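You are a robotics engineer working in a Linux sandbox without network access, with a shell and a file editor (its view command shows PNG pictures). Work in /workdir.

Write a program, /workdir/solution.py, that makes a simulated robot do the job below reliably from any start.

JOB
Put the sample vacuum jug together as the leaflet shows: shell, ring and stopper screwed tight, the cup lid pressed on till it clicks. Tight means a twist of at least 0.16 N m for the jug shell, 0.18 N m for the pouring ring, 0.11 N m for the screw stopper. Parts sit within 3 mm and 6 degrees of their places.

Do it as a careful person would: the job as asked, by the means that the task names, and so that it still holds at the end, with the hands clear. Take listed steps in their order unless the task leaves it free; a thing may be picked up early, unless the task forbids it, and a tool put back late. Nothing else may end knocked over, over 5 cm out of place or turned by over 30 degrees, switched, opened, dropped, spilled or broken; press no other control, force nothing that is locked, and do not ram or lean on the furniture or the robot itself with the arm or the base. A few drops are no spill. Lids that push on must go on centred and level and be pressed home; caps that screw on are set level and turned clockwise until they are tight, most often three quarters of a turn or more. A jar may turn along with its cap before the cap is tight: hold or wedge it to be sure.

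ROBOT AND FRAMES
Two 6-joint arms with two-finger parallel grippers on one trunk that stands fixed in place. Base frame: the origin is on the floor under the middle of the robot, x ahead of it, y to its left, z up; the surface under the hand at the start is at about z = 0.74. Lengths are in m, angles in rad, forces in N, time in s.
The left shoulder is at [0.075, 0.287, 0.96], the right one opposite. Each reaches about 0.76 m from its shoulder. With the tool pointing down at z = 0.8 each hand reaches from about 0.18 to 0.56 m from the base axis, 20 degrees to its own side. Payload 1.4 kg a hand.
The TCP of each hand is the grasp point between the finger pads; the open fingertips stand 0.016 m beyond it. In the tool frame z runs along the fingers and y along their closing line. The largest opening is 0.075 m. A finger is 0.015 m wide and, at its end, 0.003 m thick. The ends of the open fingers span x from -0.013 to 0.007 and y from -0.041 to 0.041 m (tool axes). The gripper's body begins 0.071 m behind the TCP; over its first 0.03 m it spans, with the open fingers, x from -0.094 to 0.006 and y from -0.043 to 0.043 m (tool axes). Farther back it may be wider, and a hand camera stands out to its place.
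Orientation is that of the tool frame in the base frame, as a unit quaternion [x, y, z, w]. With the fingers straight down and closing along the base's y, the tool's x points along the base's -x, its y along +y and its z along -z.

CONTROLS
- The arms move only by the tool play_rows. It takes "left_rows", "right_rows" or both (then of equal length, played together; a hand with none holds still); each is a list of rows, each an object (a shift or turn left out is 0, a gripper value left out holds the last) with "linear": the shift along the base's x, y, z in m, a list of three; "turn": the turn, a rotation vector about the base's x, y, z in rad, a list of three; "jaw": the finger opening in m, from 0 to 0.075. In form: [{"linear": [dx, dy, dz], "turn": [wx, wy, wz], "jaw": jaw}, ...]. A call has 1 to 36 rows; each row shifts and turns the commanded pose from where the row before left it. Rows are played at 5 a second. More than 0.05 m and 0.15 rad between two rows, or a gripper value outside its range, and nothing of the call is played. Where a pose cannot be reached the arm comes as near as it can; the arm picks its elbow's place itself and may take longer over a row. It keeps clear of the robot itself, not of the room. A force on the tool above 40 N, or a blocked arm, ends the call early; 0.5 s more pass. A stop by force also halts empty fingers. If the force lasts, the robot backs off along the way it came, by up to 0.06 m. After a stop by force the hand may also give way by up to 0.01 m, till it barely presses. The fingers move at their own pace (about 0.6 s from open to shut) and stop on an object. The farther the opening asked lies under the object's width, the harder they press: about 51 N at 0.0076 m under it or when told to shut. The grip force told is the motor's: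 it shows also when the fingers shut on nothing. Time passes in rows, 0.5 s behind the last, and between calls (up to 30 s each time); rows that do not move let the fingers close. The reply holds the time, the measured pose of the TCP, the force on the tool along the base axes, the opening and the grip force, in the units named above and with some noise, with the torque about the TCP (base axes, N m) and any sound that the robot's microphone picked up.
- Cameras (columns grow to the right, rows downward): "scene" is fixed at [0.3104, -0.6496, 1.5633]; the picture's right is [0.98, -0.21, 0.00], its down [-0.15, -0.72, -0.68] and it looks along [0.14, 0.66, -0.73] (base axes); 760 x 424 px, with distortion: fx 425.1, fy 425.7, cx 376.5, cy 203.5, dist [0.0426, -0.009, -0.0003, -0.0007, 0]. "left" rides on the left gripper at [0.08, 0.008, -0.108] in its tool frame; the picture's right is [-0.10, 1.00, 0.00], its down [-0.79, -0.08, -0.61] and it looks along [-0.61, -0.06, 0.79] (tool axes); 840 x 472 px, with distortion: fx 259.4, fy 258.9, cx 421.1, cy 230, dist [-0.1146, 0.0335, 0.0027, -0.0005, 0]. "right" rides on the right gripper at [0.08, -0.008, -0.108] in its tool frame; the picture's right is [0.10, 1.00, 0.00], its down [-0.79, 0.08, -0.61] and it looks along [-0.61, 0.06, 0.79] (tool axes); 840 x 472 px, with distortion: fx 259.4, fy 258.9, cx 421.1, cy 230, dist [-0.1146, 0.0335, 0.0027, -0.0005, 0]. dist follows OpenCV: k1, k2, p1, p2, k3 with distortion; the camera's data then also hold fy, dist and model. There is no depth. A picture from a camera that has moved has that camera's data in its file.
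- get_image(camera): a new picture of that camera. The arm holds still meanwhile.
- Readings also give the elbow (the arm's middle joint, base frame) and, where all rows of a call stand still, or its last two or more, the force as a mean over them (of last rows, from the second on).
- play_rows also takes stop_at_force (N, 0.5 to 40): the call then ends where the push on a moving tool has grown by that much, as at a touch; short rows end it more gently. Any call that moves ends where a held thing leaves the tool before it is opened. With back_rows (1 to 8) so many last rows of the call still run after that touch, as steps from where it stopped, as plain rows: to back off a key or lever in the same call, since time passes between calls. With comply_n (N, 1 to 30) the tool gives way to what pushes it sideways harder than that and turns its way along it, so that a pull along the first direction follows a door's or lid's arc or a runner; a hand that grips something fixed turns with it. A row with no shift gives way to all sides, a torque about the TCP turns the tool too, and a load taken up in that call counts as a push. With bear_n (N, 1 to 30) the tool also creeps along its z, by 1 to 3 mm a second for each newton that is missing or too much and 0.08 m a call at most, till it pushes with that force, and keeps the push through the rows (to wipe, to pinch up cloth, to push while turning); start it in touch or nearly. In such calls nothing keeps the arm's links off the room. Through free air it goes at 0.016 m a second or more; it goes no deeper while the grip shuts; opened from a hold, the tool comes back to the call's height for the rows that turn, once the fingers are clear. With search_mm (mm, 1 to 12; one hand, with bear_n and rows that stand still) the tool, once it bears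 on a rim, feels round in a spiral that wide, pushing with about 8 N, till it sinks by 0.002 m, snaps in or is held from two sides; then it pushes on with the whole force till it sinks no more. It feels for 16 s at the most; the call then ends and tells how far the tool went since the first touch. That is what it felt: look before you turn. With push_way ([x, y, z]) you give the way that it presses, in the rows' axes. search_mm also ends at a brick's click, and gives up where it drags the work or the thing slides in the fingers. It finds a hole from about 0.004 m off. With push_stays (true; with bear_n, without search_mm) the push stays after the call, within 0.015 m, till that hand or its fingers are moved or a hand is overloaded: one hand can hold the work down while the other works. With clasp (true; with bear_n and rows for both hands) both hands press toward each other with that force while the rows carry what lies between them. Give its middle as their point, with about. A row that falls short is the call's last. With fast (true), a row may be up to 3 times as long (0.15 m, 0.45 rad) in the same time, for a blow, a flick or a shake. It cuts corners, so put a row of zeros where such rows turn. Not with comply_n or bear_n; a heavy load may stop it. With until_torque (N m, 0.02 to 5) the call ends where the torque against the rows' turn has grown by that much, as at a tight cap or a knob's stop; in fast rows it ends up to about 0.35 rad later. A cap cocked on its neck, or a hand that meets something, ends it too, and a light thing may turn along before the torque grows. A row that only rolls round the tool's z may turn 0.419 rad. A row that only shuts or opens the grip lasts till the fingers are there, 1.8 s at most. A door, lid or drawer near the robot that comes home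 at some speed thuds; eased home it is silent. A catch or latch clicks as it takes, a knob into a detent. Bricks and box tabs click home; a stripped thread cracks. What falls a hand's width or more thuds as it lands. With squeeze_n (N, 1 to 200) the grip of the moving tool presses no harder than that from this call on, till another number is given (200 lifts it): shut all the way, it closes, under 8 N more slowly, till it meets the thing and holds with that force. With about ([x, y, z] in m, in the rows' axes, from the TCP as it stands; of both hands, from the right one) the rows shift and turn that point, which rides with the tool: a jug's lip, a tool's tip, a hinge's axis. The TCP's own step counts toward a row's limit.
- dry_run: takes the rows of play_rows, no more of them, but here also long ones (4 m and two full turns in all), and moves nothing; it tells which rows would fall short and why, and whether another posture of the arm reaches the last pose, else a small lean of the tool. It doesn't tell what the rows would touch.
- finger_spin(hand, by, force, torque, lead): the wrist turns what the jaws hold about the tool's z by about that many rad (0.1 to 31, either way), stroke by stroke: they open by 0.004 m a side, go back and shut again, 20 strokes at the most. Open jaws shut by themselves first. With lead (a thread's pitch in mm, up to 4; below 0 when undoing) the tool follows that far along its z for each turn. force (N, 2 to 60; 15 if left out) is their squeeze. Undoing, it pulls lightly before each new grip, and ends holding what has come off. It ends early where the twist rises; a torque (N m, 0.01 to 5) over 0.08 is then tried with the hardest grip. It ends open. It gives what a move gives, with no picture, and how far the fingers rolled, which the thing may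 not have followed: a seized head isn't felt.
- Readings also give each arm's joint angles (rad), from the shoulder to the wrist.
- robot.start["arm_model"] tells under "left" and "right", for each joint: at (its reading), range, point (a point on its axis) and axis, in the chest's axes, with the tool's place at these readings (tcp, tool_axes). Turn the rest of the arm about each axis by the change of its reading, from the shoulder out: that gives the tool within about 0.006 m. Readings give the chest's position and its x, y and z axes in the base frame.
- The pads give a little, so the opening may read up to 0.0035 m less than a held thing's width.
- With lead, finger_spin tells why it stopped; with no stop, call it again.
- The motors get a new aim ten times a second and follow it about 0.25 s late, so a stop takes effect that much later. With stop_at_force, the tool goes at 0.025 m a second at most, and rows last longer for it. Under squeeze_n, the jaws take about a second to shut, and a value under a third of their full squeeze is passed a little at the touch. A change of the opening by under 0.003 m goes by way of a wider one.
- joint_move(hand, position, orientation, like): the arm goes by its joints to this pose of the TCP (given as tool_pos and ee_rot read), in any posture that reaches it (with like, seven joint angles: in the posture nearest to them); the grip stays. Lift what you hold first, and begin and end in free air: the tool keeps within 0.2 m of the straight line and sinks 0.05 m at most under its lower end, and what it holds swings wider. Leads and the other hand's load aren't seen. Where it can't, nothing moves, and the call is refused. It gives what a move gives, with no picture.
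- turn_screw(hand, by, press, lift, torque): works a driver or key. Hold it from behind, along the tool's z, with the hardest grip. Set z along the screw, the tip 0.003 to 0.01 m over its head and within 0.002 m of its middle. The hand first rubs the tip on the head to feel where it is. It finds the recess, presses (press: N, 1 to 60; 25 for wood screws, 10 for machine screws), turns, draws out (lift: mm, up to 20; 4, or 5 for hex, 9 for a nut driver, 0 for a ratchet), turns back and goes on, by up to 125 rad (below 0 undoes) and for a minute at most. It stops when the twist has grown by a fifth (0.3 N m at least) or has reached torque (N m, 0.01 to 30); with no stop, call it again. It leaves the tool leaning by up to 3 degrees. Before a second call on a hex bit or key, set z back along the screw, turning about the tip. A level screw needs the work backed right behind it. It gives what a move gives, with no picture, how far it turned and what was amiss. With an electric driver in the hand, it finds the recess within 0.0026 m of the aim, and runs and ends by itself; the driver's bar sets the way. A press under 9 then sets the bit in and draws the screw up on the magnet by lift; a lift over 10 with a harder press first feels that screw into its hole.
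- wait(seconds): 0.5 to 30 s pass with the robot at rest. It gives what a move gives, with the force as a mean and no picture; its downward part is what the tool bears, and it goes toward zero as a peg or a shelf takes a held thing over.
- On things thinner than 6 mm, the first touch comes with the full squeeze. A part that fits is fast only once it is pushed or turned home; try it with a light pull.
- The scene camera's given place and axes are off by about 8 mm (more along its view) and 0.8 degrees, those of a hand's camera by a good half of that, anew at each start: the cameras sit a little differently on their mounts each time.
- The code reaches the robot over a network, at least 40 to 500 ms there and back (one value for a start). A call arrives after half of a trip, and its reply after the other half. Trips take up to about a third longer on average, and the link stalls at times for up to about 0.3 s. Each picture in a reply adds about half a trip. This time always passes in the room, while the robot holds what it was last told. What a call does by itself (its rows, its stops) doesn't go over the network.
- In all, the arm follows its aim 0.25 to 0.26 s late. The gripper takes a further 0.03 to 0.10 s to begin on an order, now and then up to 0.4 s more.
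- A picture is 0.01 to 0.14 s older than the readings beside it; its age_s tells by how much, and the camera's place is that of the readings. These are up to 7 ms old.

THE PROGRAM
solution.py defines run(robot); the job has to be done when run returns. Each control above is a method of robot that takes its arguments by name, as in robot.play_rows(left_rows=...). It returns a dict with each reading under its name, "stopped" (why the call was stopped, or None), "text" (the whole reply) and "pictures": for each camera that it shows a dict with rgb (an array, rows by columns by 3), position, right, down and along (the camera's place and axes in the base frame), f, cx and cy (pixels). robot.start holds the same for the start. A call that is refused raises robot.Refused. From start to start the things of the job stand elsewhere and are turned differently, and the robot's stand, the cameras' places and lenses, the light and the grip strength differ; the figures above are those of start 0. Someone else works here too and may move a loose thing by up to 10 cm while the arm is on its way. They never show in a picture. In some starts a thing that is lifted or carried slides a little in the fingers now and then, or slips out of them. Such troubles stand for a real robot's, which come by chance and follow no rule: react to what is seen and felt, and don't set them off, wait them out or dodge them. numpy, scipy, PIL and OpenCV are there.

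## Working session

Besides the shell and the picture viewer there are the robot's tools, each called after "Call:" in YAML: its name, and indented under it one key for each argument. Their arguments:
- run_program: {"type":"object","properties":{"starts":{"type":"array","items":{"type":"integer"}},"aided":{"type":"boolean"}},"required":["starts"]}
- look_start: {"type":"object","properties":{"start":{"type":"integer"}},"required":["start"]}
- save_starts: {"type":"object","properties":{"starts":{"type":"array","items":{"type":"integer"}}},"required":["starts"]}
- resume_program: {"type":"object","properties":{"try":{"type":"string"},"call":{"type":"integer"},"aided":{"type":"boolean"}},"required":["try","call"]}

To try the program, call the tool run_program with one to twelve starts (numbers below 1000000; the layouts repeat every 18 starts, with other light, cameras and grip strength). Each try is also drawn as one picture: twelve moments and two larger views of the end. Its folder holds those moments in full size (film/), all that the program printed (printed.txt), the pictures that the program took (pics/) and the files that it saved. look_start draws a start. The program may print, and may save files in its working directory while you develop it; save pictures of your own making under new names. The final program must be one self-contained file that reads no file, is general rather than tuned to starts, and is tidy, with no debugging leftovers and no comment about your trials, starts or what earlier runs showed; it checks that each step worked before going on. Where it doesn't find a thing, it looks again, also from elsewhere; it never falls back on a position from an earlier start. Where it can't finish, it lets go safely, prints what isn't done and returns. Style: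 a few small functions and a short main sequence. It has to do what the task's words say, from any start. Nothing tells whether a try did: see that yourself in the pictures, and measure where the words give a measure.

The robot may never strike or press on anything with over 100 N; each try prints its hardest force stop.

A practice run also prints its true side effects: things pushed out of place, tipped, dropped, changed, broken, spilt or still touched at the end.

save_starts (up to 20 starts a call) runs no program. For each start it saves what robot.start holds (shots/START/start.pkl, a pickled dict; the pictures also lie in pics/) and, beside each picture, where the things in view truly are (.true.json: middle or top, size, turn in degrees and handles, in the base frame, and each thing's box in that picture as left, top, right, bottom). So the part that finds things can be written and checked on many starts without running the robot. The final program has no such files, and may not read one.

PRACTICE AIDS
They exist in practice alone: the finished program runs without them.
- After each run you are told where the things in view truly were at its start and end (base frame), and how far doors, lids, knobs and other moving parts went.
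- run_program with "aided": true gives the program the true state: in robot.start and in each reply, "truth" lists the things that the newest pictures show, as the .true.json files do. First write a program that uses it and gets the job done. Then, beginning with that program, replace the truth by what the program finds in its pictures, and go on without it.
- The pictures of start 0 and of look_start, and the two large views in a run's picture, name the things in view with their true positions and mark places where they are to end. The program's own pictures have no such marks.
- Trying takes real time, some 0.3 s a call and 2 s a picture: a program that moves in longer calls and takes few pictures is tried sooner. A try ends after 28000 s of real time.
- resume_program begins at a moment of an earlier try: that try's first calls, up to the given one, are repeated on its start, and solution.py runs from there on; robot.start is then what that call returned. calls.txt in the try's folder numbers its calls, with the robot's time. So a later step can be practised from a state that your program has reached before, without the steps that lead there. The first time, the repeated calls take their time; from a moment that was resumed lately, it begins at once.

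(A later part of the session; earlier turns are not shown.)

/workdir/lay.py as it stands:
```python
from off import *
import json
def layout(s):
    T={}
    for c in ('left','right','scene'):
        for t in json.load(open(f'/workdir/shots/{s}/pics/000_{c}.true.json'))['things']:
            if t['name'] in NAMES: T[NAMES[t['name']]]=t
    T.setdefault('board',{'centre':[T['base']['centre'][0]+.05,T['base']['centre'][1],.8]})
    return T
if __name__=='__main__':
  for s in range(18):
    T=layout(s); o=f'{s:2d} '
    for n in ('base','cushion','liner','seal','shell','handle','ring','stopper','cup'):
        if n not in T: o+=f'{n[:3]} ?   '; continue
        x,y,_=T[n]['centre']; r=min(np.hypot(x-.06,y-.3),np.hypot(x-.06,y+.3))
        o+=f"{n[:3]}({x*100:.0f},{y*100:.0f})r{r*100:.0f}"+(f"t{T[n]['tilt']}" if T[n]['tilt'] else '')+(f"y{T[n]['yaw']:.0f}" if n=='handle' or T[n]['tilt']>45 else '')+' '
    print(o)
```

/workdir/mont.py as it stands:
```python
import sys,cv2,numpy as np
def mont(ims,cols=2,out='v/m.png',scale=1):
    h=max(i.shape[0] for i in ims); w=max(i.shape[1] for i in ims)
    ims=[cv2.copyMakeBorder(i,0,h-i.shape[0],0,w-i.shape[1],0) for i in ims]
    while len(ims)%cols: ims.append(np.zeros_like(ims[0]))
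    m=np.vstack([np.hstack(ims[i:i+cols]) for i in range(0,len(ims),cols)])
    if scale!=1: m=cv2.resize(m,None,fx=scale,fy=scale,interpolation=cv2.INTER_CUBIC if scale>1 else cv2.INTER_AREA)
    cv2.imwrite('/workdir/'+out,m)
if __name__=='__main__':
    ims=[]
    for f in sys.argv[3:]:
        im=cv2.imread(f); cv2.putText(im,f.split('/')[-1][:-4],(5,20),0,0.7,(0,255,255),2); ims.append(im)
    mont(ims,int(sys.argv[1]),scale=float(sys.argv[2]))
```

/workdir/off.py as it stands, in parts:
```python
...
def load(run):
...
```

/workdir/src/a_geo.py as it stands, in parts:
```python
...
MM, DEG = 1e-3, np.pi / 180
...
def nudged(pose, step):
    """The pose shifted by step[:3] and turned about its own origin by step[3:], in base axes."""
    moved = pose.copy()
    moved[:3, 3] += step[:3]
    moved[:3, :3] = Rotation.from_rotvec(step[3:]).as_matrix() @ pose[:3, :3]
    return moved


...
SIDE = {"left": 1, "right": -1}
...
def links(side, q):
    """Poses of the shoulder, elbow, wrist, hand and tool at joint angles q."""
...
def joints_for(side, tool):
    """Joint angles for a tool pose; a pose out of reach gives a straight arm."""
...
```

```bash
cd /workdir && cat src/e_find.py src/f_plan.py
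```

```text
# ---------------------------------------------------------------- finding the parts

# Joint angles, the same for either arm, that hold the hand well above everything on the table.
SURVEY = np.array([(-0.54, 0.14, 1.52, 1.38, 1.52, -0.54), (-0.24, 0.45, 1.15, 1.13, 1.75, -0.77), (0.22, 0.62, 0.88, 1.35, 1.6, -0.6),
                   (0.65, 0.35, 1.25, 1.10, 1.80, 0.98), (0.92, 0.40, 1.28, 1.38, 1.60, -0.38), (0.42, 0.06, 1.68, 1.38, 1.25, 0.30),
                   (-0.05, -0.22, 1.75, 1.28, 1.19, -1.1)])
PARKED = np.array([-0.93, -0.07, 1.72, 1.30, 1.57, -0.42])
SIGHTS = unit(np.array([way for way in itertools.product(range(-3, 4), repeat=3) if np.abs(way).max() == 3], np.float32))


class Search:
    """Looks for one part in some views, among the things that are known."""

    def __init__(self, part, views, known):
        self.part, self.views, self.board = part, views, known[0]
        self.skin = (part.skin - part.middle)[RANDOM.permutation(len(part.skin))[:150]].astype(np.float32)
        self.templates = np.array([self.template(sight) for sight in SIGHTS], np.float32)
        self.edge_maps = [view.edge_distances() for view in views]
        self.free = [view.uncovered(known[1:]) for view in views]
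        self.colour = [colour_match(view.colours(1.2), COLOURS[part.name]) for view in views]
        self.seeds = np.vstack([self.sightings(*maps, known) for maps in zip(views, self.edge_maps, self.colour)])

    def template(self, sight):
        """Outline points seen from one side, the same a little farther along the outline, and some surface points."""
        points, tangents = self.part.outline(self.part.middle + 0.33 * sight, self.part.radius / 8, np.eye(4))
        picks = np.linspace(0, len(points) - 1, 44).astype(int)
        return np.vstack([points[picks] - self.part.middle, (points + MM * tangents)[picks] - self.part.middle, self.skin[:12]])

    def sightings(self, view, edge_map, colour, known):
        """Places over the table at which the view may show an unexplained edge of the part."""
        rows, columns = np.nonzero((edge_map.min(0) == 0) & (cv2.dilate(colour, np.ones((3, 3))) * view.uncovered(known) > 0.5))
        rays, eye = view.rays(np.c_[columns, rows]), view.pose[:3, 3]
        heights = TABLE_Z + RANDOM.uniform(0, 0.01 + self.part.size * 1.4, len(rays))
        places = eye + rays * ((heights - eye[2]) / np.minimum(rays[:, 2], -1e-3))[:, None]
        return places[self.board.on_table(places)]

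    def scores(self, turns, middles, blur):
        """How well the part, turned and placed so, agrees with the edges and colours in the views."""
        closeness = np.exp(-0.5 * (np.arange(256) / 4 / blur) ** 2).astype(np.float32)
        total = weights = 0
        for view, edge_map, free, colour in zip(self.views, self.edge_maps, self.free, self.colour):
            camera = view.pose.astype(np.float32)
            sights = (((camera[:3, 3] - middles)[:, None] @ turns)[:, 0] @ SIGHTS.T).argmax(1)
            local = (middles - camera[:3, 3]) @ camera[:3, :3]
            pixels = view.pixels(self.templates[sights] @ (turns.transpose(0, 2, 1) @ camera[:3, :3]) + local[:, None])
            along = pixels[:, 44:88] - pixels[:, :44]
            way = np.rint(np.arctan2(along[..., 1], along[..., 0]) * (8 / np.pi)).astype(int)
            columns, rows = (np.clip(pixels[..., i] + 0.5, 0, free.shape[1 - i] - 1).astype(int) for i in (0, 1))
            at = rows[:, :44], columns[:, :44]
            agree = closeness[edge_map[(way % 8, *at)]] - 0.7 * closeness[edge_map[((way + 4) % 8, *at)]]
            nearness = 1 / np.linalg.norm(local, axis=1)
            total = total + (agree * free[at]).mean(1) * (0.15 + colour[rows[:, 88:], columns[:, 88:]].mean(1)) * nearness
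            weights = weights + free[at].mean(1) * nearness
        return total / (weights + 3)

    def guesses(self, turns, spin):
        """The best poses, well apart, in which the part could rest; turns are its likely attitudes, spin their doubt."""
        if not len(self.seeds):
            return []
        middles = RANDOM.choice(self.seeds, len(turns)) - turns.apply(RANDOM.choice(self.skin, len(turns)))
        for blur, count in ((5, 120), (4, 80), (3, 60), (2.5, 40), (2, 30), (1.5, 20), (1.5, 4)):
            points = self.skin @ turns.as_matrix().transpose(0, 2, 1) + middles[:, None]
            middles[:, 2] += (self.board.floor(points) - points[..., 2]).max(1)
            order = np.argsort(-self.scores(turns.as_matrix().astype(np.float32), middles.astype(np.float32), blur))[:3000]
            kinds, best = np.c_[middles / 0.015, turns.apply(UP) / 0.4, turns.apply((self.part.middle[0] / 0.01, 0, 0))], []
            while len(order) and len(best) < count:
                best.append(order[0])
                order = order[np.linalg.norm(kinds[order] - kinds[order[0]], axis=1) > 1]
            picks = np.repeat(best, 30)
            noise = RANDOM.normal(size=(len(picks), 6)) * RANDOM.uniform(0.3, 1, (len(picks), 1)) * (np.arange(len(picks)) % 30 > 0)[:, None] * blur
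            middles, turns = middles[picks] + noise[:, :3] * 2 * MM, Rotation.from_rotvec(noise[:, 3:] * spin) * turns[picks]
        return [nudged(np.eye(4), np.r_[middle, way]) @ shift(*-self.part.middle) for middle, way in zip(middles[::30], turns[::30].as_rotvec())]


def attitudes(part, upright):
    """Random attitudes in which the part may rest, and the doubt in them."""
    if part.name == "handle":
        return Rotation.random(30000, RANDOM), np.full(3, 0.06)
    tips = RANDOM.choice([0] if upright else [np.pi / 2, np.pi / 2, np.pi], 5000 if upright else 15000)
    return Rotation.from_euler("ZY", np.c_[RANDOM.uniform(-np.pi, np.pi, len(tips)), tips]), np.array([0.02, 0.02, 0.06])


def colour_share(part, views):
    """How much of the part's place has its colour in the views."""
    shares = []
    for view in views:
        pixels = view.project(carry(part.pose, part.skin))
        shares += list(colour_match(sample(view.colours(0.8), pixels[view.shows(pixels)]), COLOURS[part.name]))
    return np.sum(shares) / (len(shares) + 1)


def refit(part, views, others, reach=12, tilt=1.5):
    """Corrects the pose of a part at rest; returns how well it matches, from 0 to 1."""
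    middle = shift(*carry(part.pose, part.middle))
    spin = tilt * (part.name == "handle" or 45 * DEG < lean(part.pose) < 135 * DEG) * 2
    spread = doubt(np.array([reach / 2.5, reach / 2.5, 2]), np.array([tilt, tilt, spin]), middle, part.pose[:3, 3])
    match = adjust(views, {part: spread}, (reach, 4, 2.5), others, tries=200)[part]
    return match * min(1, colour_share(part, views) / 0.5)


def come_to_rest(part, board):
    """Stands a part that is nearly upright, and clear of the board's edge, flat on what is under it."""
    inside = board.inside(part.pose[:3, 3])
    if lean(part.pose) < 5 * DEG and part.name != "handle" and not -part.radius - 2 * MM < inside < 2 * MM:
        middle = carry(part.pose, part.middle)
        part.pose = aligned(part.pose, UP)
        part.pose[:3, 3] = *middle[:2], board.floor(middle)


def find(part, views, others):
    """Searches the table for the part and sets its pose; returns how well it matches."""
    search, found = Search(part, views, others), [(0, part.pose)]
    for upright in (True, False):
        for part.pose in search.guesses(*attitudes(part, upright)):
            near = sorted((view for view in views if view.shows(view.project(carry(part.pose, part.middle[None])))[0]),
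                          key=lambda view: np.linalg.norm(view.pose[:3, 3] - part.pose[:3, 3]))[:7]
            found.append((refit(part, near, others, 7, 6), part.pose))
        match, part.pose = max(found, key=lambda pair: pair[0])
        log("  find", part.name, upright, len(search.seeds), np.round([m for m, _ in found[1:]], 2)) #D
        if match > 0.5:
            break
    return match


# ---------------------------------------------------------------- planning

# Where each part is held: its width there and how far down the fingers may come (mm).
GRIPS = {"base": (2.5, 10), "cushion": (58, 2.5), "liner": (34, 137), "seal": (45, 3), "shell": (51.5, 145),
         "handle": (62, 3), "ring": (59, 5), "stopper": (38, 33), "cup": (54, 12)}
PAD = np.array([0, 0, 10 * MM])  # the middle of the fingertips in the tool frame
HOVER = 0.05
Grasp = collections.namedtuple("Grasp", "arm grip width")  # grip: the part's pose in the tool frame


def raised(pose, height):
    return shift(z=height) @ pose


def opening(width, room=0.012):
    return min(width + 2 * room, 0.075)


def random_grip(part):
    """A way to hold the part, the width between the fingers, and how poor a hold it is."""
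    tilt = RANDOM.choice([RANDOM.uniform(-100, 100), RANDOM.uniform(0, 45)]) * DEG
    width, lowest = np.array(GRIPS[part.name]) * MM
    height = lowest + 5.5 * MM * abs(np.cos(tilt)) + 7 * MM * abs(np.sin(tilt))
    aside = RANDOM.choice([-44.6, 44.6]) * MM * (part.name == "base")
    tool = turn(2, RANDOM.uniform(-np.pi, np.pi)) @ shift(0, aside, height) @ turn(1, np.pi - tilt) @ shift(*-PAD)
    return inverse(tool), width, ((tilt - 15 * DEG) / (30 * DEG)) ** 2


def strain(arm, tool):
    """How awkward a tool pose is for the arm; infinite out of reach."""
    slack, q = arm.slack(tool), arm.joints(tool)
    return np.inf if slack < 0.07 else 0.03 / slack ** 1.5 + 0.25 * q[5] ** 2 + (q[4] - np.pi / 2) ** 2


def apart(some, others):
    return (cdist(some[:, :3], others[:, :3]) - some[:, 3:] - others[:, 3]).min()


class Bench:
    """The arms and what is known of the things around them."""

    def __init__(self, robot):
        self.robot, self.arms = robot, [Arm(robot, name) for name in SIDE]
        self.board, self.parts, self.jug = None, {}, []

    @property
    def things(self):
        return [self.board, *self.parts.values()]

    def other(self, arm):
        return self.arms[arm is self.arms[0]]

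    def clearance(self, arm, q, width, held=None, grip=None, ignore=()):
        """The least distance of the arm at joint angles q, and of what it holds, from everything else."""
        gripper, forearm, rest = arm.body(q, width)
        if held:
            skin = carry(arm.tool_at(q) @ grip, held.skin)
            gripper = np.vstack([gripper, np.c_[skin, np.zeros(len(skin))]])
        moving, other = np.vstack([gripper, forearm]), self.other(arm)
        distances = [(thing.distance(moving[:, :3]) - moving[:, 3]).min() for thing in self.things if thing is not held and thing not in ignore]
        return min(*distances, apart(gripper, rest), apart(moving, np.vstack(other.body(other.q, other.width))) - 0.01)

    def upright_way(self, grasp, part, pose, height, room=0.012):
        """Whether the open gripper can come straight down on the part at pose, and rise with it by height."""
        arm, grip, width = grasp
        tool, lying = pose @ inverse(grip), part.pose
        part.pose = pose
        free = all(self.clearance(arm, arm.joints(raised(tool, h)), opening(width, room)) > 0 for h in (0, 0.012, 0.028, HOVER))
        part.pose = lying
        return free and all(self.clearance(arm, arm.joints(raised(tool, h)), opening(width), part, grip, self.jug) > -0.004
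                            for h in np.arange(height, 0.02, -0.03))

    def plan(self, part, goals, height=HOVER, arms=None):
        """The best way to take the part straight to one of the goal poses, which it enters from height above."""
        options = []
        for _ in range(1500):
            grip, width, cost = random_grip(part)
            tool = part.pose @ inverse(grip)
            for arm in (arms or self.arms) if tool[2, 2] < -0.2 else ():
                start = strain(arm, tool)
                if start < np.inf and arm.slack(raised(tool, HOVER)) > 0.03:
                    for goal in goals[RANDOM.choice(len(goals), min(len(goals), 6), replace=False)]:
                        end = strain(arm, goal @ inverse(grip))
                        if end < np.inf:
                            options.append((cost + start + end + strain(arm, raised(goal, height) @ inverse(grip)) / 2, Grasp(arm, grip, width), goal))
        blocked = set()
        for cost, grasp, goal in sorted(options, key=lambda option: option[0])[:1500]:
            key = (grasp.arm, id(grasp.grip))
            if cost == np.inf or key in blocked or not self.upright_way(grasp, part, part.pose, HOVER):
                blocked.add(key)
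            elif self.upright_way(grasp, part, goal, height, 0.004):
                return grasp, goal
        return None, None

    def travel(self, arm, goal, jaw=None):
        """Takes the arm through free air to the joint angles goal."""
        def clearance(q):
            return self.clearance(arm, q, max(arm.width, jaw or 0), arm.held, arm.grip)

        def free(a, b):
            count = int(np.abs(b - a).max() / 0.04) + 2
            return all(clearance(q) > min(0.02, *(room + 0.04 * np.abs(q - end).max() for end, room in ends))
                       for q in RANDOM.permutation(np.linspace(a, b, count)[1:-1]))

        def ways():
            yield [] if free(start, goal) else None
            outward, inward = [], []
            for spread in np.linspace(0.15, 0.7, 500):
                via = start + (goal - start) * RANDOM.uniform() + spread * RANDOM.normal((0, -0.4, -0.6, 0, 0, 0))
                if arm.slack(arm.tool_at(via)) > 0.05 and np.allclose(arm.joints(arm.tool_at(via)), via, atol=0.01) and clearance(via) > 0.03:
                    out, back = free(start, via), free(via, goal)
                    outward, inward = outward + [via] * out, inward + [via] * back
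                    yield [via] if out and back else None
                    yield from ([via, end] for end in inward[-6:] if out and free(via, end))
                    yield from ([first, via] for first in outward[-6:] if back and free(first, via))

        start = arm.q
        ends = [(end, clearance(end) - 0.002) for end in (start, goal)]
        way = next((way for way in ways() if way is not None), None)
        if way is None:
            raise Trouble("no free way for the arm")
        if arm.swing([*way, goal], pace=0.6 if arm.held else 1.0, jaw=jaw):
            raise Trouble("the arm was stopped on its way: " + arm.reply["stopped"])

    def viewpoint(self, arm, point, distance, elevation):
        """Joint angles at which the arm's camera has a clear sight of point, or None."""
        options, home = [], np.arctan2(point[1] - 0.3 * arm.side, point[0] - 0.06)
        for spread in np.linspace(0.3, 1.5, 600):
            yaw, down, farther, twist = RANDOM.normal(size=4) * spread * (0.7, 0.2, 0.08, 1.0)
            ray = tool_pose(point, home + yaw, np.pi / 2 - np.clip(elevation + down, 0.1, 1.5)) @ shift(z=-distance - abs(farther))
            tool = ray @ turn(2, twist + np.pi / 2) @ turn(0, -0.33) @ turn(1, RANDOM.uniform(-0.5, 0.5)) @ inverse(arm.mount)
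            options.append((strain(arm, tool) + (down / 0.2) ** 2 + (farther / 0.07) ** 2, tool))
        for cost, tool in sorted(options, key=lambda option: option[0]):
            q, eye = arm.joints(tool), (tool @ arm.mount)[:3, 3]
            sight = np.linspace(eye, point + 0.09 * unit(eye - point), 12)
            if cost < np.inf and self.clearance(arm, q, arm.width) > 0.025 and all(thing.distance(sight).min() > 0.01 for thing in self.things):
                return q
        return None
```

```bash
cd /workdir && cat src/g_work.py src/h_main.py src/dev.py e6.py e7.py off.py smoke.py build.sh
```

```text
# ---------------------------------------------------------------- picking and placing

# For each part: what it goes on, its foot's height over that one's foot, and how far it slides to get there (mm).
SEATS = {"cushion": ("base", 3.3, 5), "liner": ("base", 11.7, 5), "seal": ("liner", 124.6, 35), "shell": ("base", 9.5, 12.5),
         "handle": ("shell", 138, 30), "ring": ("shell", 151.5, 16.5), "stopper": ("ring", -0.5, 30), "cup": ("ring", 20, 25)}


def spun(pose, count=24):
    return np.array([pose @ turn(2, angle) for angle in np.linspace(0, 2 * np.pi, count, endpoint=False)])


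def held_doubt(arm, shifts, turns):
    return doubt(np.array(shifts), np.array(turns), arm.tool @ shift(*PAD), arm.held.pose[:3, 3])


def pick(bench, part, grasp):
    """Takes the part in the fingers and lifts it."""
    arm, grip, width = grasp
    bench.travel(arm, arm.joints(raised(part.pose @ inverse(grip), HOVER)), jaw=opening(width))
    view = arm.look()
    before = part.pose #D
    match = refit(part, [view], bench.things)
    keep("hover_" + part.name, [view], bench) #D
    log("pick", part.name, "match", match, "moved", gap(before, part.pose) / np.repeat([MM, DEG], 3), "off truth", off_truth(part)) #D
    tool = part.pose @ inverse(grip)
    arm.servo(raised(tool, 0.025), PAD, 1.5 * MM)
    arm.servo(tool, PAD, 0.8 * MM)
    log(" at grasp", arm.miss(tool, PAD) / np.repeat([MM, DEG], 3), arm.force, arm.trim / np.repeat([MM, DEG], 3)) #D
    arm.play([], jaw=0, rest=1)
    log(" closed", arm.width, arm.reply[arm.name + "_grasp_force"], arm.miss(tool, PAD) / np.repeat([MM, DEG], 3), arm.force) #D
    arm.held, arm.grip = part, inverse(arm.tool) @ part.pose
    arm.glide(raised(tool, HOVER), step=0.012)
    view = arm.look()
    before = part.pose #D
    match = adjust([view], {part: held_doubt(arm, (2, 1.5, 2), (2, 4, 1))}, (10, 4, 2.5), bench.things, tries=200)[part]
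    arm.grip = inverse(arm.tool) @ part.pose
    keep("held_" + part.name, [view], bench) #D
    log(" held", match, arm.width, gap(before, part.pose) / np.repeat([MM, DEG], 3), "off truth", off_truth(part)) #D


def release(arm):
    """Opens the fingers and lifts the hand off."""
    arm.glide(arm.tool)
    arm.held = None
    arm.play([], jaw=opening(arm.width, 0.005), rest=2)
    arm.glide(raised(arm.tool, HOVER))


def sink(arm, goal, beyond=4 * MM):
    """Lowers the held part straight down to goal, or until it rests on something; returns how far above goal it is."""
    tool, point = goal @ inverse(arm.grip), arm.grip[:3, 3]
    height, start = -arm.miss(tool, point)[2], arm.force[2]
    while height > -beyond - 3 * MM:
        height -= np.clip(height / 4, 2.5 * MM, 5 * MM)
        arm.glide(raised(tool, height))
        miss = arm.miss(raised(tool, height), point)
        log("  sink", round(height / MM, 1), miss / np.repeat([MM, DEG], 3), arm.force, arm.moment) #D
        if miss[2] < -4 * MM:
            break
        arm.trim[:2] += 0.4 * miss[:2]
    return -arm.miss(tool, point)[2]


def set_down(bench, arm, goal):
    """Stands the held part on the table at goal."""
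    tool = goal @ inverse(arm.grip)
    bench.travel(arm, arm.joints(raised(tool, HOVER)))
    arm.servo(raised(tool, 0.008), arm.grip[:3, 3], 1.5 * MM)
    sink(arm, goal)
    release(arm)


def seat_of(bench, part):
    """The upright pose in which the part sits on the jug, turned as it is now."""
    target, height, lead = SEATS[part.name]
    pose = aligned(part.pose, UP)
    pose[:3, 3] = carry(bench.parts[target].pose, np.array([0, 0, height + lead]) * MM) - lead * MM * UP
    return pose


def headroom(bench, part):
    """How far above its seat the part clears the jug."""
    top = max(thing.pose[2, 3] + thing.height for thing in bench.jug)
    return top - seat_of(bench, part)[2, 3] + 0.015


def align(bench, arm, reach):
    """Measures the held part and what it goes on in one picture."""
    part, target = arm.held, bench.parts[SEATS[arm.held.name][0]]
    view, before = arm.look(), target.pose
    view.doubt = WOBBLE / 10
    doubts = {part: held_doubt(arm, (1.5, 1, 1.5), (1, 2, 1)), target: doubt((reach / 3, reach / 3, 1.2), (0.3, 0.3, 0))}
    old = part.pose #D
    match = adjust([view], doubts, (reach, 4, 2.5), bench.things, tries=200)
    arm.grip = inverse(arm.tool) @ part.pose
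    for thing in bench.jug:
        if thing is not target:
            thing.pose = shift(*(target.pose - before)[:3, 3]) @ thing.pose
    keep("align_" + part.name, [view], bench) #D
    log(" align", {t.name: round(float(m), 2) for t, m in match.items()}, "part", gap(old, part.pose) / np.repeat([MM, DEG], 3), "target", gap(before, target.pose) / np.repeat([MM, DEG], 3)) #D
    log("   off truth", off_truth(part), off_truth(target)) #D
    return match


def offer(bench, arm, goal):
    """Brings the held part over the jug and lowers it, centred, onto its seat."""
    part = arm.held
    lead, point = SEATS[part.name][2] * MM, arm.grip[:3, 3]
    bench.travel(arm, arm.joints(raised(goal @ inverse(arm.grip), headroom(bench, part) + 0.015)))
    align(bench, arm, 12)
    if headroom(bench, part) > lead + 0.04:
        arm.servo(raised(seat_of(bench, part), headroom(bench, part) - 0.008) @ inverse(arm.grip), point, 1 * MM)
    arm.servo(raised(seat_of(bench, part), lead + 0.012) @ inverse(arm.grip), point, 0.8 * MM)
    align(bench, arm, 5)
    goal = seat_of(bench, part)
    arm.servo(raised(goal, lead + 0.003) @ inverse(arm.grip), arm.grip[:3, 3])
    left = sink(arm, goal)
    log(" rests", left / MM) #D
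    align(bench, arm, 5) #D
    return left


# ---------------------------------------------------------------- the job

def survey(bench):
    """Pictures of the table from both hands."""
    views = []
    for arm in bench.arms:
        for q in SURVEY:
            arm.swing([q], rest=1)
            views.append(arm.look())
        arm.swing([PARKED])
    return views


def take_stock(bench):
    """Calibrates the arms and finds the board and the parts."""
    for arm in bench.arms:
        arm.swing([PARKED])
    views = survey(bench)
    for arm in bench.arms:
        fit_mount(arm, [view for view in views if view.arm is arm])
    bench.board = rough_calibration(views, bench.arms)
    match = adjust(views, {bench.board: doubt((20, 20, 0), (0, 0, 5))}, (24, 12, 6, 3), arms=bench.arms)
    log("board", match.values()) #D
    for name in ("shell", "base", "cushion", "cup", "liner", "ring", "stopper", "handle", "seal"):
        part = Thing(name)
        if find(part, views, bench.things) > 0.45:
            bench.parts[name] = part
            come_to_rest(part, bench.board)
    doubts = {part: doubt((5, 5, 0), 0) if lean(part.pose) < 1e-3 else doubt((3, 3, 2), 2) for part in bench.parts.values()}
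    match = adjust(views, {bench.board: doubt((5, 5, 0), (0, 0, 1)), **doubts}, (6, 3, 3), arms=bench.arms)
    for part in bench.parts.values(): log(part.name, round(match[part], 2), off_truth(part)) #D
    keep("survey", views, bench) #D


import pickle,time,sys,os,traceback
np.set_printoptions(precision=3,suppress=True,linewidth=200)
OUT=None
REC=None
def log(*a):
    global OUT
    if OUT is None: OUT=open('out.txt','w')
    print(f'[{REC.n if REC else 0}]',*a,file=OUT,flush=True)
def _rec(): return REC
class Rec:
    """dev wrapper: records calls, keeps the newest truth"""
    def __init__(s,robot,n=0):
        global REC
        s.r=robot; s.start=robot.start; s.Refused=robot.Refused; s.log=[]; s.n=n; s.truth={}; REC=s; s.note(robot.start)
    def note(s,r):
        for t in r.get('truth') or []: s.truth[TRUE_NAMES.get(t['name'],t['name'])]=dict(t,call=s.n)
    def __reduce__(s): return (_rec,())
    def __getattr__(s,n):
        if n.startswith('__'): raise AttributeError(n)
        def f(**k):
            r=getattr(s.r,n)(**k); s.n+=1; s.log.append((n,k,r)); s.note(r); return r
        return f
    def save(s): pickle.dump((s.start,s.log),open('rec.pkl','wb'))
TRUE_NAMES={'rubber cushion':'cushion','silvered glass liner':'liner','neck seal':'seal','jug handle':'handle','jug shell':'shell','pouring ring':'ring','screw stopper':'stopper','cup lid':'cup','jug base':'base','grey work board':'board'}
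class _P(pickle.Pickler):
    def persistent_id(s,o):
        if isinstance(o,type) and o.__name__ in globals() and globals()[o.__name__] is o and o.__module__==Thing.__module__: return o.__name__
        if isinstance(o,Rec): return 'REC'
    def reducer_override(s,o):
        if type(o).__module__==Thing.__module__ and not isinstance(o,(type,Rec)) and hasattr(o,'__dict__') and not callable(o):
            return (object.__new__,(type(o),),o.__dict__)
        return NotImplemented
class _U(pickle.Unpickler):
    def persistent_load(s,n): return globals()[n]
def checkpoint(name,obj):
    _P(open(f'ck_{name}.pkl','wb')).dump((REC.n,REC.truth,obj)); log('checkpoint',name)
def restore(path):
    n,truth,obj=_U(open(path,'rb')).load()
    if REC is not None: REC.n=n; REC.truth=truth
    return obj
def off_truth(part):
    t=REC.truth.get(part.name)
    if t is None: return None
    return f"{(carry(part.pose,part.middle)-t['centre'])/MM} lean {lean(part.pose)/DEG:.1f}/{t['tilt']} age {REC.n-t['call']}"
def keep(tag,views,bench):
    os.makedirs('keep',exist_ok=True)
    _P(open(f'keep/{REC.n:03d}_{tag}.pkl','wb')).dump((REC.n,REC.truth,(views,bench.things)))
def from_truth(bench,names):
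    for n in names:
        t=REC.truth[n]; p=bench.parts.get(n) or Thing(n); c=np.array(t['centre'])
        if t['tilt']>45: p.pose=shift(*c)@turn(2,t['yaw']*DEG)@turn(1,np.pi/2)@shift(z=-p.height/2)
        else: p.pose=shift(*c)@turn(1,-t['tilt']*DEG)@shift(z=-p.height/2)
        bench.parts[n]=p
def dev_run(main):
    def run(robot):
        robot=Rec(robot)
        try: main(robot)
        except Exception: log(traceback.format_exc()); print('EXC')
        robot.save()
    return run
def renew(bench):
    """rebuild the things of a checkpoint with the present shapes"""
    bench.board=Board(bench.board.pose)
    for p in bench.parts.values(): p.__init__(p.name,p.pose)
def resumed(path,robot):
    bench=restore(path); renew(bench); bench.robot=robot
    return bench
def main(robot):
    bench=Bench(robot); take_stock(bench); checkpoint('stock',bench)
    for n,part in bench.parts.items():
        c=carry(part.pose,part.middle); arm=min(bench.arms,key=lambda a:abs(c[1]-.3*a.side)); views=[]
        bench.travel(bench.other(arm),PARKED)
        for el in (0.15,0.4,0.7,1.0,1.3):
            q=bench.viewpoint(arm,c,0.085+part.size,el)
            if q is None: log('no view',n,el); continue
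            bench.travel(arm,q); v=arm.look(); views.append(v); e=v.pose[:3,3]-c
            log(n,el,np.linalg.norm(e),np.arcsin(unit(e)[2]))
        keep('shape_'+n,views,bench)
run=dev_run(main)
def jug_spot(bench):
    X=np.array(list(itertools.product(np.arange(0.26,0.345,0.01),np.arange(-0.2,0.2,0.01))))
    r=np.max([np.hypot(X[:,0]-.06,X[:,1]-.3*sd) for sd in (1,-1)],0)
    d=np.min([np.linalg.norm(X-carry(p.pose,p.middle)[:2],axis=1) for n,p in bench.parts.items() if n!='base'],0)
    return X[np.argmin(r+3*np.maximum(0,0.14-d))]
def main(robot):
    bench=resumed('/workdir/runs/008_start25/ck_stock.pkl',robot); arms=bench.arms
    base=bench.parts['base']
    t=time.time(); grasp,goal=bench.plan(base,spun(shift(*jug_spot(bench),TABLE_Z))); log('plan',time.time()-t,grasp.arm.name,goal[:3,3])
    pick(bench,base,grasp); set_down(bench,grasp.arm,goal)
    vs=[grasp.arm.look()]; log('base',refit(base,vs,bench.things),off_truth(base)); bench.jug.append(base); come_to_rest(base,bench.board); keep('done_base',vs,bench)
    bench.travel(grasp.arm,PARKED)
    checkpoint('base',bench)
    for n in ('cushion','liner','seal','shell'):
        part=bench.parts[n]
        t=time.time(); grasp,goal=bench.plan(part,spun(seat_of(bench,part)),headroom(bench,part)); log('plan',n,time.time()-t,grasp.arm.name,180-lean(grasp.grip)/DEG)
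        pick(bench,part,grasp); offer(bench,grasp.arm,goal)
        if n=='shell': break
        release(grasp.arm); bench.jug.append(part)
        vs=[grasp.arm.look()]; log('check',refit(part,vs,bench.things),off_truth(part),REC.truth[n]['centre'],REC.truth['base']['centre']); keep('done_'+n,vs,bench)
        bench.travel(grasp.arm,PARKED)
        checkpoint(n,bench)
    checkpoint('shell_on',bench)
run=dev_run(main)
# offline helpers: load src modules and recorded runs
import pickle,time,glob,sys,os
for f in sorted(glob.glob('/workdir/src/[a-z]_*.py')): exec(compile(open(f).read(),f,'exec'))
from mont import mont
log=print if os.environ.get('V') else (lambda *a:None)
np.set_printoptions(precision=3,suppress=True,linewidth=200)
NAMES={'rubber cushion':'cushion','silvered glass liner':'liner','neck seal':'seal','jug handle':'handle','jug shell':'shell','pouring ring':'ring','screw stopper':'stopper','cup lid':'cup','jug base':'base','grey work board':'board'}
class Fake:
    def __init__(s,start): s.start=start
def load(run):
    start,calls=pickle.load(open(f'/workdir/runs/{run}/rec.pkl','rb'))
    arms=[Arm(Fake(start),n) for n in SIDE]
    views=[];truth={};scene=None
    for n,k,r in [('s',{},start)]+calls:
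        for t in r.get('truth',[]) or []:
            if t['name'] in NAMES: truth[NAMES[t['name']]]=t
        if 'left_tool_pos' in r:
            for a in arms: a.read(r)
        if n=='get_image':
            if k['camera']=='scene': scene=r['pictures']['scene']
            else:
                a=arms[k['camera']=='right']; views.append(View(a,r['pictures'][a.name]))
    return arms,views,truth,scene
def draw(view,things,scale=1,crop=None,col=(0,255,255),mask=True):
    im=np.ascontiguousarray(np.clip(view.rgb*view.gain,0,255).astype('uint8')[:,:,::-1])
    o=np.zeros(2)
    if crop is not None:
        o=np.array(crop[:2]); M=np.array([[scale,0,-o[0]*scale],[0,scale,-o[1]*scale]],float)
        im=cv2.warpAffine(im,M,(int(crop[2]*scale),int(crop[3]*scale)),flags=cv2.INTER_CUBIC)
    elif scale!=1: im=cv2.warpAffine(im,np.array([[scale,0,0],[0,scale,0]],float),(int(840*scale),int(472*scale)),flags=cv2.INTER_CUBIC)
    if mask and crop is None and scale==1:
        cs,_=cv2.findContours(view.mask,cv2.RETR_LIST,cv2.CHAIN_APPROX_SIMPLE); cv2.drawContours(im,cs,-1,(255,0,255),1)
    for t in things:
        p,_=view.outline(t,t.pose,things)
        if len(p):
            for u in (view.project(p)-o)*scale: cv2.circle(im,(int(u[0]*16),int(u[1]*16)),10,col,-1,cv2.LINE_AA,4)
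    return im
def zoom(view,things,point,size,n=320,**k):
    c=view.project(np.array(point,float)); h=size/2*view.focal[0]/max(0.02,carry(inverse(view.pose),np.array(point,float))[2])
    im=draw(view,things,n/(2*h),(c[0]-h,c[1]-h,2*h+.01,2*h+.01),**k)
    return im[:n,:n]
def calibrated(run):
    arms,views,truth,scene=load(run); views=views[:14]
    for a in arms: fit_mount(a,[v for v in views if v.arm is a])
    board=rough_calibration(views,arms); adjust(views,{board:doubt((20,20,0),(0,0,5))},(24,12,6,3),arms=arms)
    return arms,views,truth,board
class _U(pickle.Unpickler):  # dev
    def persistent_load(s,n): return globals().get(n)
def kept(path,fresh=True):
    n,truth,(views,things)=_U(open(path,'rb')).load()
    if fresh:
        for t in things:
            if t.name=='board': t.__init__(t.pose)
            else: t.__init__(t.name,t.pose)
    return views,things,truth
def named(things,n): return next(t for t in things if t.name==n)
def ck(path):
    n,truth,b=_U(open(path,'rb')).load(); b.board=Board(b.board.pose)
    for p in b.parts.values(): p.__init__(p.name,p.pose)
    return b,truth
# runs solution.py against a crude kinematic stand-in, only to catch crashes. usage: smoke.py RUN CALL
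import sys,os,pickle,numpy as np,glob
sys.path.insert(0,'/workdir')
os.makedirs('/tmp/smoke',exist_ok=True); os.chdir('/tmp/smoke')
import solution as S
from scipy.spatial.transform import Rotation
start,calls=pickle.load(open(f'/workdir/runs/{sys.argv[1]}/rec.pkl','rb'))
n=int(sys.argv[2]); last=start
for c in calls[:n]:
    if 'left_tool_pos' in c[2]: last=c[2]
pics=pickle.load(open('/workdir/shots/0/start.pkl','rb'))['pictures']
class Robot:
    Refused=type('Refused',(Exception,),{})
    def __init__(s):
        s.start=start; s.T={h:S.links(S.SIDE[h],np.delete(last[h+'_joint angles'],2))[-1] for h in S.SIDE}; s.w={h:last[h+'_width'] for h in S.SIDE}
        st=pickle.load(open('/workdir/shots/0/start.pkl','rb'))
        s.M={h:S.inverse(S.links(S.SIDE[h],np.delete(st[h+'_joint angles'],2))[-1])@S.camera_pose(pics[h]) for h in S.SIDE}
    def reply(s):
        r={'stopped':None,'text':'','clock':0}
        for h,T in s.T.items():
            r.update({h+'_tool_pos':T[:3,3].tolist(),h+'_joint angles':np.insert(S.joints_for(S.SIDE[h],T),2,0).tolist(),h+'_width':s.w[h],h+'_contact_force':[0,0,0],h+'_moment':[0,0,0],h+'_grasp_force':50})
        return r
    def play_rows(s,**k):
        for h in S.SIDE:
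            rows=k.get(h+'_rows') or []
            assert len(rows)<=36
            for r in rows:
                st=np.r_[r.get('linear',[0,0,0]),r.get('turn',[0,0,0])]
                assert np.linalg.norm(st[:3])<=0.05 and np.linalg.norm(st[3:])<=0.15,st
                s.T[h]=S.nudged(s.T[h],st.astype(float))
                if 'jaw' in r: s.w[h]=r['jaw'] or 0.04
        import json; json.dumps(k)
        return s.reply()
    def wait(s,seconds): return s.reply()
    def get_image(s,camera):
        p=dict(pics[camera]); p['rgb']=p['rgb']*0+100
        if camera!='scene':
            C=s.T[camera]@s.M[camera]; p.update(position=C[:3,3],right=C[:3,0],down=C[:3,1],along=C[:3,2])
        return {'pictures':{camera:p}}
S.run(Robot()); out=open('out.txt').read().split('\n'); print(len(out)); print('\n'.join(l[:200] for l in out[-int(sys.argv[3]) if len(sys.argv)>3 else -6:]))
#!/bin/bash
# usage: build.sh main.py
cd /workdir; cat src/[a-z]_*.py src/dev.py $1 > solution.py; python3 -m py_compile solution.py
```

View /workdir/start0/pics/000_scene.png

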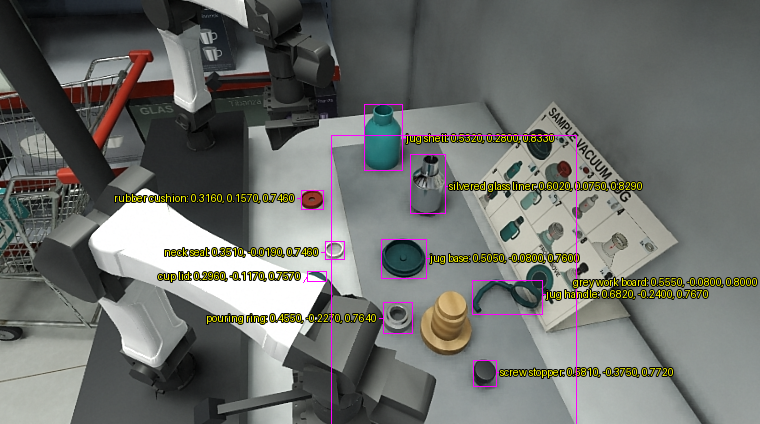

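```bash
cd /workdir && grep -n "" runs/009_start25/out.txt | sed -n '1,200p' | cut -c1-190 | awk 'NR>38' | head -75; python3 lay.py | cut -c1-260
```

```text
39:[125]    off truth [-0.796  0.977  3.483] lean 0.2/1 age 0 [-2.132  0.217  4.425] lean 0.7/0 age 0
40:[135]   sink 5.1 [-0.372 -0.182 -1.201 -0.02  -0.16  -0.031] [ 0.4  1.  -0.5] [ 0.01 -0.01 -0.01]
41:[136]   sink 2.6 [ 0.695 -1.161 -1.723 -0.122 -0.298 -0.013] [-0.2  0.3 -1.9] [ 0.01  0.   -0.03]
42:[137]   sink 0.1 [-0.328  0.322 -2.906  0.023 -0.21  -0.013] [-0.5  0.2 -0.5] [-0.01 -0.01 -0.01]
43:[138]   sink -2.4 [-0.327  0.139 -3.11   0.032 -0.132  0.083] [0.6 0.9 1. ] [ 0.03  0.01 -0.01]
44:[139]   sink -4.9 [-1.659  1.549 -5.299  0.412  0.029 -0.127] [0.1 2.2 0.4] [0.08 0.06 0.  ]
45:[139]  rests 0.40996118806502224
46:[140]  align {'liner': 0.57, 'base': 0.61} part [ 1.894 -3.733  0.302 -1.714 -1.305  0.096] target [ 0.689 -0.446  0.749 -0.066  0.098 -0.   ]
47:[140]    off truth [-0.728 -0.29   3.807] lean 2.5/1 age 0 [-2.425  1.783  5.174] lean 0.8/0 age 0
48:[144] check 0.5760908203125 [-0.325  0.494  2.658] lean 0.8/0 age 0 [0.265, -0.003, 0.832] [0.266, -0.004, 0.751]
49:[145] checkpoint liner
50:[145] plan seal 0.9848239421844482 right 19.536741720488067
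51:[147] pick seal match 0.6491344354091546 moved [-0.917  1.729 -1.484  0.299  0.047 -0.   ] off truth [-2.202  0.973 -1.584] lean 0.3/0 age 0
52:[154]  at grasp [ 0.38  -0.026  0.053 -0.132  0.137  0.16 ] [ 0.2 -0.5  0.5] [-1.013  2.77  -3.854  0.     0.     0.   ]
53:[155]  closed 0.0425 58.7 [-0.218 -1.116  0.557  0.015  0.191  0.284] [ 0.18 -0.24  0.3 ]
54:[157]  held 0.5040139837579413 0.0425 [ 0.773  1.443  0.635  1.065 -0.589  0.163] off truth [-1.774  1.694 -0.871] lean 1.1/1 age 0
55:[159]  align {'seal': 0.58, 'liner': 0.46} part [-0.594  0.158  0.107 -0.33   0.039  0.003] target [-0.578  0.57  -1.847  0.522  0.181  0.   ]
56:[159]    off truth [ 0.122 -0.559  1.598] lean 0.4/2 age 0 [-0.649  0.334  0.82 ] lean 0.3/0 age 0
57:[163]  align {'seal': 0.65, 'liner': 0.49} part [ 0.671 -0.803  0.252 -0.346  0.035 -0.006] target [ 0.463  0.181  0.572  0.245  0.259 -0.   ]
58:[163]    off truth [ 0.528 -0.519  2.027] lean 0.6/2 age 0 [0.174 0.173 1.393] lean 0.2/0 age 0
59:[170]   sink 32.7 [-0.904 -0.924 -3.16  -0.25   0.126  0.008] [-1.4  0.1  3.6] [-0.07  0.07  0.01]
60:[171]   sink 27.7 [-1.245 -1.286 -8.015 -0.482  0.29   0.008] [-0.7 -0.4  6.2] [-0.12  0.08 -0.01]
61:[171]  rests 35.68048169117755
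62:[172]  align {'seal': 0.67, 'liner': 0.49} part [-0.365  0.112 -0.02  -0.078 -0.084 -0.001] target [-0.028  0.489 -0.596  0.191  0.187 -0.   ]
63:[172]    off truth [ 0.464 -0.524  1.551] lean 0.6/1 age 0 [0.408 0.396 0.796] lean 0.4/0 age 0
64:[176] check 0.24387134891925472 [-1.025 -0.892  9.278] lean 0.5/27 age 0 [0.267, 0.0, 0.912] [0.266, -0.004, 0.751]
65:[177] checkpoint seal
66:[177] plan shell 0.47471022605895996 left 26.595017428769296
67:[179] pick shell match 0.5193743828917782 moved [ 0.352  1.312  1.052  0.671 -0.304  0.   ] off truth [2.21  0.968 1.042] lean 0.7/0 age 0
68:[190]  at grasp [ 0.663  0.239  1.5   -0.132  0.067 -0.034] [ 0.  -0.3  0.5] [ 0.299 -0.7    2.963  0.29  -0.415 -0.022]
69:[191]  closed 0.0513 59.2 [ 1.824  1.651  1.064  0.08  -0.272 -0.131] [-0.1   0.32  0.05]
70:[193]  held 0.6163779004660352 0.0513 [-2.604 -2.821  0.202 -0.468  0.187 -0.072] off truth [2.159 1.044 0.868] lean 0.3/1 age 0
71:[196]  align {'shell': 0.73, 'base': 0.0} part [-0.565  1.66  -0.007  0.511  0.172 -0.   ] target [ 0. -0.  0. -0. -0.  0.]
72:[196]    off truth [-0.256  2.752  4.281] lean 1.5/2 age 0 [-2.568  3.022  3.303] lean 0.8/0 age 0
73:[210]  align {'shell': 0.65, 'base': 0.6} part [-0.786  0.134 -0.309  0.203  0.269 -0.01 ] target [-2.354 -1.353  0.161 -0.    -0.001  0.   ]
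74:[210]    off truth [-4.189  1.556  1.591] lean 4.0/4 age 0 [-4.922  1.669  3.464] lean 0.8/0 age 0
75:[220]   sink 22.3 [-5.903  3.871 -5.086  1.804  1.883 -0.192] [0.9 0.6 8.6] [ 0.01 -0.14  0.01]
76:[220]  rests 27.363340229306974
77:[221]  align {'shell': 0.67, 'base': 0.47} part [-3.999  6.139  0.139  2.043  1.566  0.09 ] target [-1.427 -1.463  0.363 -0.001  0.024 -0.   ]
78:[221]    off truth [-5.795  1.483  2.215] lean 0.4/2 age 0 [-6.345  1.206  3.827] lean 0.8/0 age 0
79:[221] checkpoint shell_on
 0 bas(50,-8)r50 cus(32,16)r29 lin(60,8)r59 sea(35,-2)r40 she(53,28)r47 han(68,-24)r62t92y129 rin(46,-23)r40 sto(58,-38)r53 cup(30,-12)r30 
 1 bas(56,2)r57 cus(34,32)r28 lin(64,18)r59 sea(37,4)r40 she(55,43)r50 han(73,5)r72t90y-110 rin(36,-12)r34 sto(38,-22)r33 cup(40,-30)r34 
 2 bas(50,-8)r50 cus(47,9)r46 lin(58,17)r54 sea(28,-6)r33 she(40,38)r35t6 han(60,-31)r55t44y49 rin(37,-34)r31t10 sto(50,-20)r45 cup(55,-41)r51 
 3 bas(50,-3)r52 cus(37,21)r32t10 lin(54,32)r48 sea(55,15)r51 she(36,34)r31t7 han(52,-34)r47t44y-27 rin(63,-6)r62 sto(22,-27)r16 cup(30,-20)r26 
 4 bas(50,-8)r50 cus(58,4)r58 lin(63,-11)r60 sea(48,13)r45 she(36,29)r30t7 han(67,-30)r61t46y-153 rin(57,-44)r53 sto(34,-13)r33 cup(37,-48)r36t11 
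 5 bas(50,22)r45 cus(46,32)r40 lin(57,40)r52 sea(40,5)r42 she(45,68)r55t8 han(68,8)r66t92y-130 rin(29,22)r25 sto(49,-1)r52 cup(51,-19)r47 
 6 bas(50,-8)r50 cus(40,-5)r42 lin(27,27)r21t91y-91 sea(39,-14)r37t21 she(53,33)r47 han(60,-42)r56t44y117 rin(32,-25)r26 sto(47,-34)r42 cup(45,-24)r40 
 7 bas(56,27)r50 cus(50,44)r47 lin(60,38)r55 sea(52,-10)r50 she(47,64)r53 han(63,-9)r61t44y77 rin(36,33)r30 sto(38,20)r34 cup(48,7)r48 
 8 bas(56,2)r57 cus(38,-3)r42 lin(52,19)r48 sea(50,-17)r45 she(47,47)r44t7 han(71,-20)r65t93y-63 rin(57,-34)r52 sto(39,-14)r36 cup(34,-30)r28 
 9 bas(56,17)r51 cus(53,30)r47 lin(32,35)r27 sea(32,8)r34 she(58,58)r59 han(57,-20)r52t44y67 rin(52,2)r54 sto(39,22)r34 cup(45,-18)r41 
10 bas(50,-8)r50 cus(26,19)r22 lin(46,23)r40 sea(57,5)r57 she(40,38)r35t6 han(53,-42)r49t44y-17 rin(37,-14)r35t11 sto(64,-20)r59 cup(28,-36)r23 
11 bas(56,27)r50 cus(39,43)r35 lin(59,47)r55 sea(48,8)r48 she(57,61)r59 han(39,19)r35t145y142 rin(64,17)r59 sto(32,21)r28 cup(54,-14)r50 
12 bas(50,2)r53 cus(37,21)r32t10 lin(49,60)r52t91y2 sea(40,-3)r44 she(58,28)r52 han(64,-16)r59t90y72 rin(42,-25)r37 sto(46,-38)r40 cup(56,-31)r51 
13 bas(50,-8)r50 cus(55,22)r49 lin(57,8)r55 sea(33,-10)r33 she(41,34)r36t9 han(66,-21)r61t44y-126 rin(58,-43)r54 sto(46,-38)r41 cup(28,-18)r25 
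14 bas(50,-3)r52 cus(46,8)r45 lin(55,12)r52 sea(34,-4)r38 she(53,34)r47 han(44,-36)r38t44y59 rin(64,-22)r59 sto(58,-37)r52 cup(24,-26)r18 
15 bas(50,-8)r50 cus(30,-2)r37 lin(58,4)r59 sea(46,3)r49 she(54,26)r48 han(53,-42)r48t44y24 rin(33,-37)r28 sto(29,-13)r29 cup(38,-46)r36t15 
16 bas(50,22)r45 cus(32,36)r26 lin(24,25)r19t91y-91 sea(51,-19)r46 she(56,41)r51 han(58,-3)r59t44y-155 rin(41,-10)r40 sto(43,-20)r38 cup(64,7)r62 
17 bas(50,2)r53 cus(39,1)r44t16 lin(40,24)r35 sea(44,14)r41 she(52,44)r48 han(62,-27)r56t44y-139 rin(27,-25)r22 sto(61,-5)r61 cup(47,-33)r41 
```

```bash
cd /workdir && cat > t28.py <<'E'
from off import *
start,calls=pickle.load(open('runs/009_start25/rec.pkl','rb'))
s8,c8=pickle.load(open('runs/008_start25/rec.pkl','rb'))
# replay commands
cmd={h:links(SIDE[h],np.delete(s8[h+'_joint angles'],2))[-1] for h in SIDE}
for h in SIDE: cmd[h][:3,3]=s8[h+'_tool_pos']
prev={h:None for h in SIDE}
n=0
for name,k,r in c8[:32]+calls:
    n+=1
    if name!='play_rows': continue
    for h in SIDE:
        rows=k.get(h+'_rows')
        if not rows: continue
        for row in rows: cmd[h]=nudged(cmd[h],np.r_[row.get('linear',[0,0,0]),row.get('turn',[0,0,0])].astype(float))
        T=links(SIDE[h],np.delete(r[h+'_joint angles'],2))[-1]; T[:3,3]=r[h+'_tool_pos']
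        q=joints_for(SIDE[h],T); qc=joints_for(SIDE[h],cmd[h])
        if prev[h] is not None and (118<n<140 or 158<n<172):
            print(n,h[0],len(rows),'dq',np.round((q-prev[h])/DEG,2),'lag',np.round((qc-q)/DEG,2), round(r['clock'],1))
        prev[h]=q
print(r['text'])
E
python3 t28.py
```

```text
119 l 2 dq [-0.09  0.15  5.02 -6.14 -0.1   0.14] lag [-0.14 -0.13  0.14 -1.4  -0.2  -0.22] 168.8
120 l 1 dq [-0.14  0.05  0.15 -1.11 -0.15 -0.14] lag [-0.09 -0.25  0.1  -1.23 -0.18 -0.21] 169.6
121 l 1 dq [-0.03  0.21  0.1  -0.19 -0.02 -0.03] lag [-0.05 -0.19 -0.54 -0.77 -0.15 -0.18] 170.5
122 l 1 dq [ 0.03 -0.02 -0.34  0.18  0.13  0.02] lag [-0.05 -0.41 -0.27 -1.03 -0.3  -0.23] 171.4
123 l 1 dq [ 0.1   0.02 -0.11  0.15 -0.04 -0.06] lag [-0.07 -0.32 -0.48 -0.96 -0.21 -0.1 ] 172.2
124 l 1 dq [ 0.05  0.06 -0.21  0.04  0.09  0.02] lag [-0.13 -0.24 -0.58 -0.84 -0.31 -0.13] 173.1
126 l 1 dq [ 0.07  1.35  0.43 -1.56 -0.03 -0.13] lag [ 0.1  -0.14 -0.43 -0.8   0.17  0.07] 174.3
127 l 1 dq [-0.07  0.02 -0.05  0.14  0.02  0.15] lag [ 0.13 -0.29 -0.04 -1.16  0.12 -0.12] 175.2
128 l 1 dq [-0.06 -0.06  0.23 -0.18 -0.03 -0.05] lag [ 0.16 -0.29 -0.03 -1.17  0.14 -0.09] 176.1
129 l 1 dq [0. 0. 0. 0. 0. 0.] lag [ 0.18 -0.31  0.07 -1.25  0.15 -0.08] 176.9
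130 l 1 dq [ 0.04 -0.    0.27 -0.32  0.02 -0.08] lag [ 0.16 -0.32 -0.1  -1.01  0.14  0.02] 177.8
131 l 1 dq [ 0.09  0.05 -0.13  0.13 -0.01  0.09] lag [ 0.1  -0.43  0.01 -1.07  0.16 -0.05] 178.7
132 l 1 dq [-0.04 -0.02  0.04 -0.02  0.04  0.06] lag [ 0.06 -0.46 -0.03 -1.01  0.08 -0.18] 179.5
133 l 1 dq [0. 0. 0. 0. 0. 0.] lag [ 0.02 -0.5  -0.05 -0.95  0.06 -0.21] 180.4
134 l 1 dq [0. 0. 0. 0. 0. 0.] lag [-0.02 -0.53 -0.07 -0.9   0.03 -0.24] 181.3
135 l 1 dq [-0.07 -0.05  0.41 -0.48  0.03 -0.08] lag [ 0.01 -0.3  -0.04 -1.05 -0.01 -0.2 ] 182.1
136 l 1 dq [ 0.01  0.06  0.35 -0.25 -0.06  0.02] lag [ 0.03 -0.17  0.01 -1.4   0.07 -0.2 ] 183.0
137 l 1 dq [-0.02  0.28  0.1  -0.55 -0.01 -0.02] lag [ 0.06 -0.12  0.19 -1.45  0.08 -0.18] 183.9
138 l 1 dq [ 0.03  0.1   0.48 -0.63  0.02 -0.09] lag [ 0.04 -0.05  0.13 -1.41  0.07 -0.08] 184.7
139 l 1 dq [-0.1  -0.07  0.32 -0.65  0.01  0.13] lag [ 0.15  0.22  0.22 -1.36  0.06 -0.2 ] 185.6
160 r 2 dq [ 0.01 -0.27  5.06 -5.02  0.12  0.13] lag [ 0.03 -0.01 -0.25  0.1  -0.3  -0.02] 218.1
161 r 1 dq [ 0.14  0.06 -0.14  0.18 -0.02 -0.08] lag [ 0.01  0.01 -0.41  0.14 -0.24  0.17] 219.0
162 r 1 dq [-0.06  0.07 -0.19  0.01  0.02  0.05] lag [ 0.08  0.06 -0.52  0.32 -0.24  0.14] 219.8
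164 r 1 dq [-0.13  0.09  1.18 -1.73 -0.52 -0.02] lag [ 0.09  0.09  0.19 -0.27  0.08  0.11] 221.1
165 r 1 dq [-0.03 -0.11  0.59 -0.42 -0.01 -0.03] lag [ 0.06  0.13  0.09 -0.28  0.08  0.09] 221.9
166 r 1 dq [0. 0. 0. 0. 0. 0.] lag [ 0.03  0.17  0.16 -0.39  0.06  0.06] 222.8
167 r 1 dq [ 0.02 -0.1   0.41 -0.43  0.01  0.02] lag [-0.02  0.31 -0.19 -0.07  0.05  0.01] 223.7
168 r 1 dq [-0.13  0.14 -0.21  0.18 -0.02 -0.07] lag [ 0.07  0.2  -0.07 -0.19  0.06  0.04] 224.5
169 r 1 dq [ 0.05  0.01 -0.01  0.    0.01  0.04] lag [ 0.07  0.2  -0.13 -0.14  0.06  0.04] 225.4
170 r 1 dq [-0.01  0.04  0.42 -0.81 -0.   -0.01] lag [ 0.08  0.38  0.41 -0.5   0.06  0.05] 226.2
171 r 1 dq [-0.01 -0.15  0.27 -0.41 -0.   -0.01] lag [ 0.1   0.65  1.15 -1.23  0.07  0.08] 227.1
taken
```

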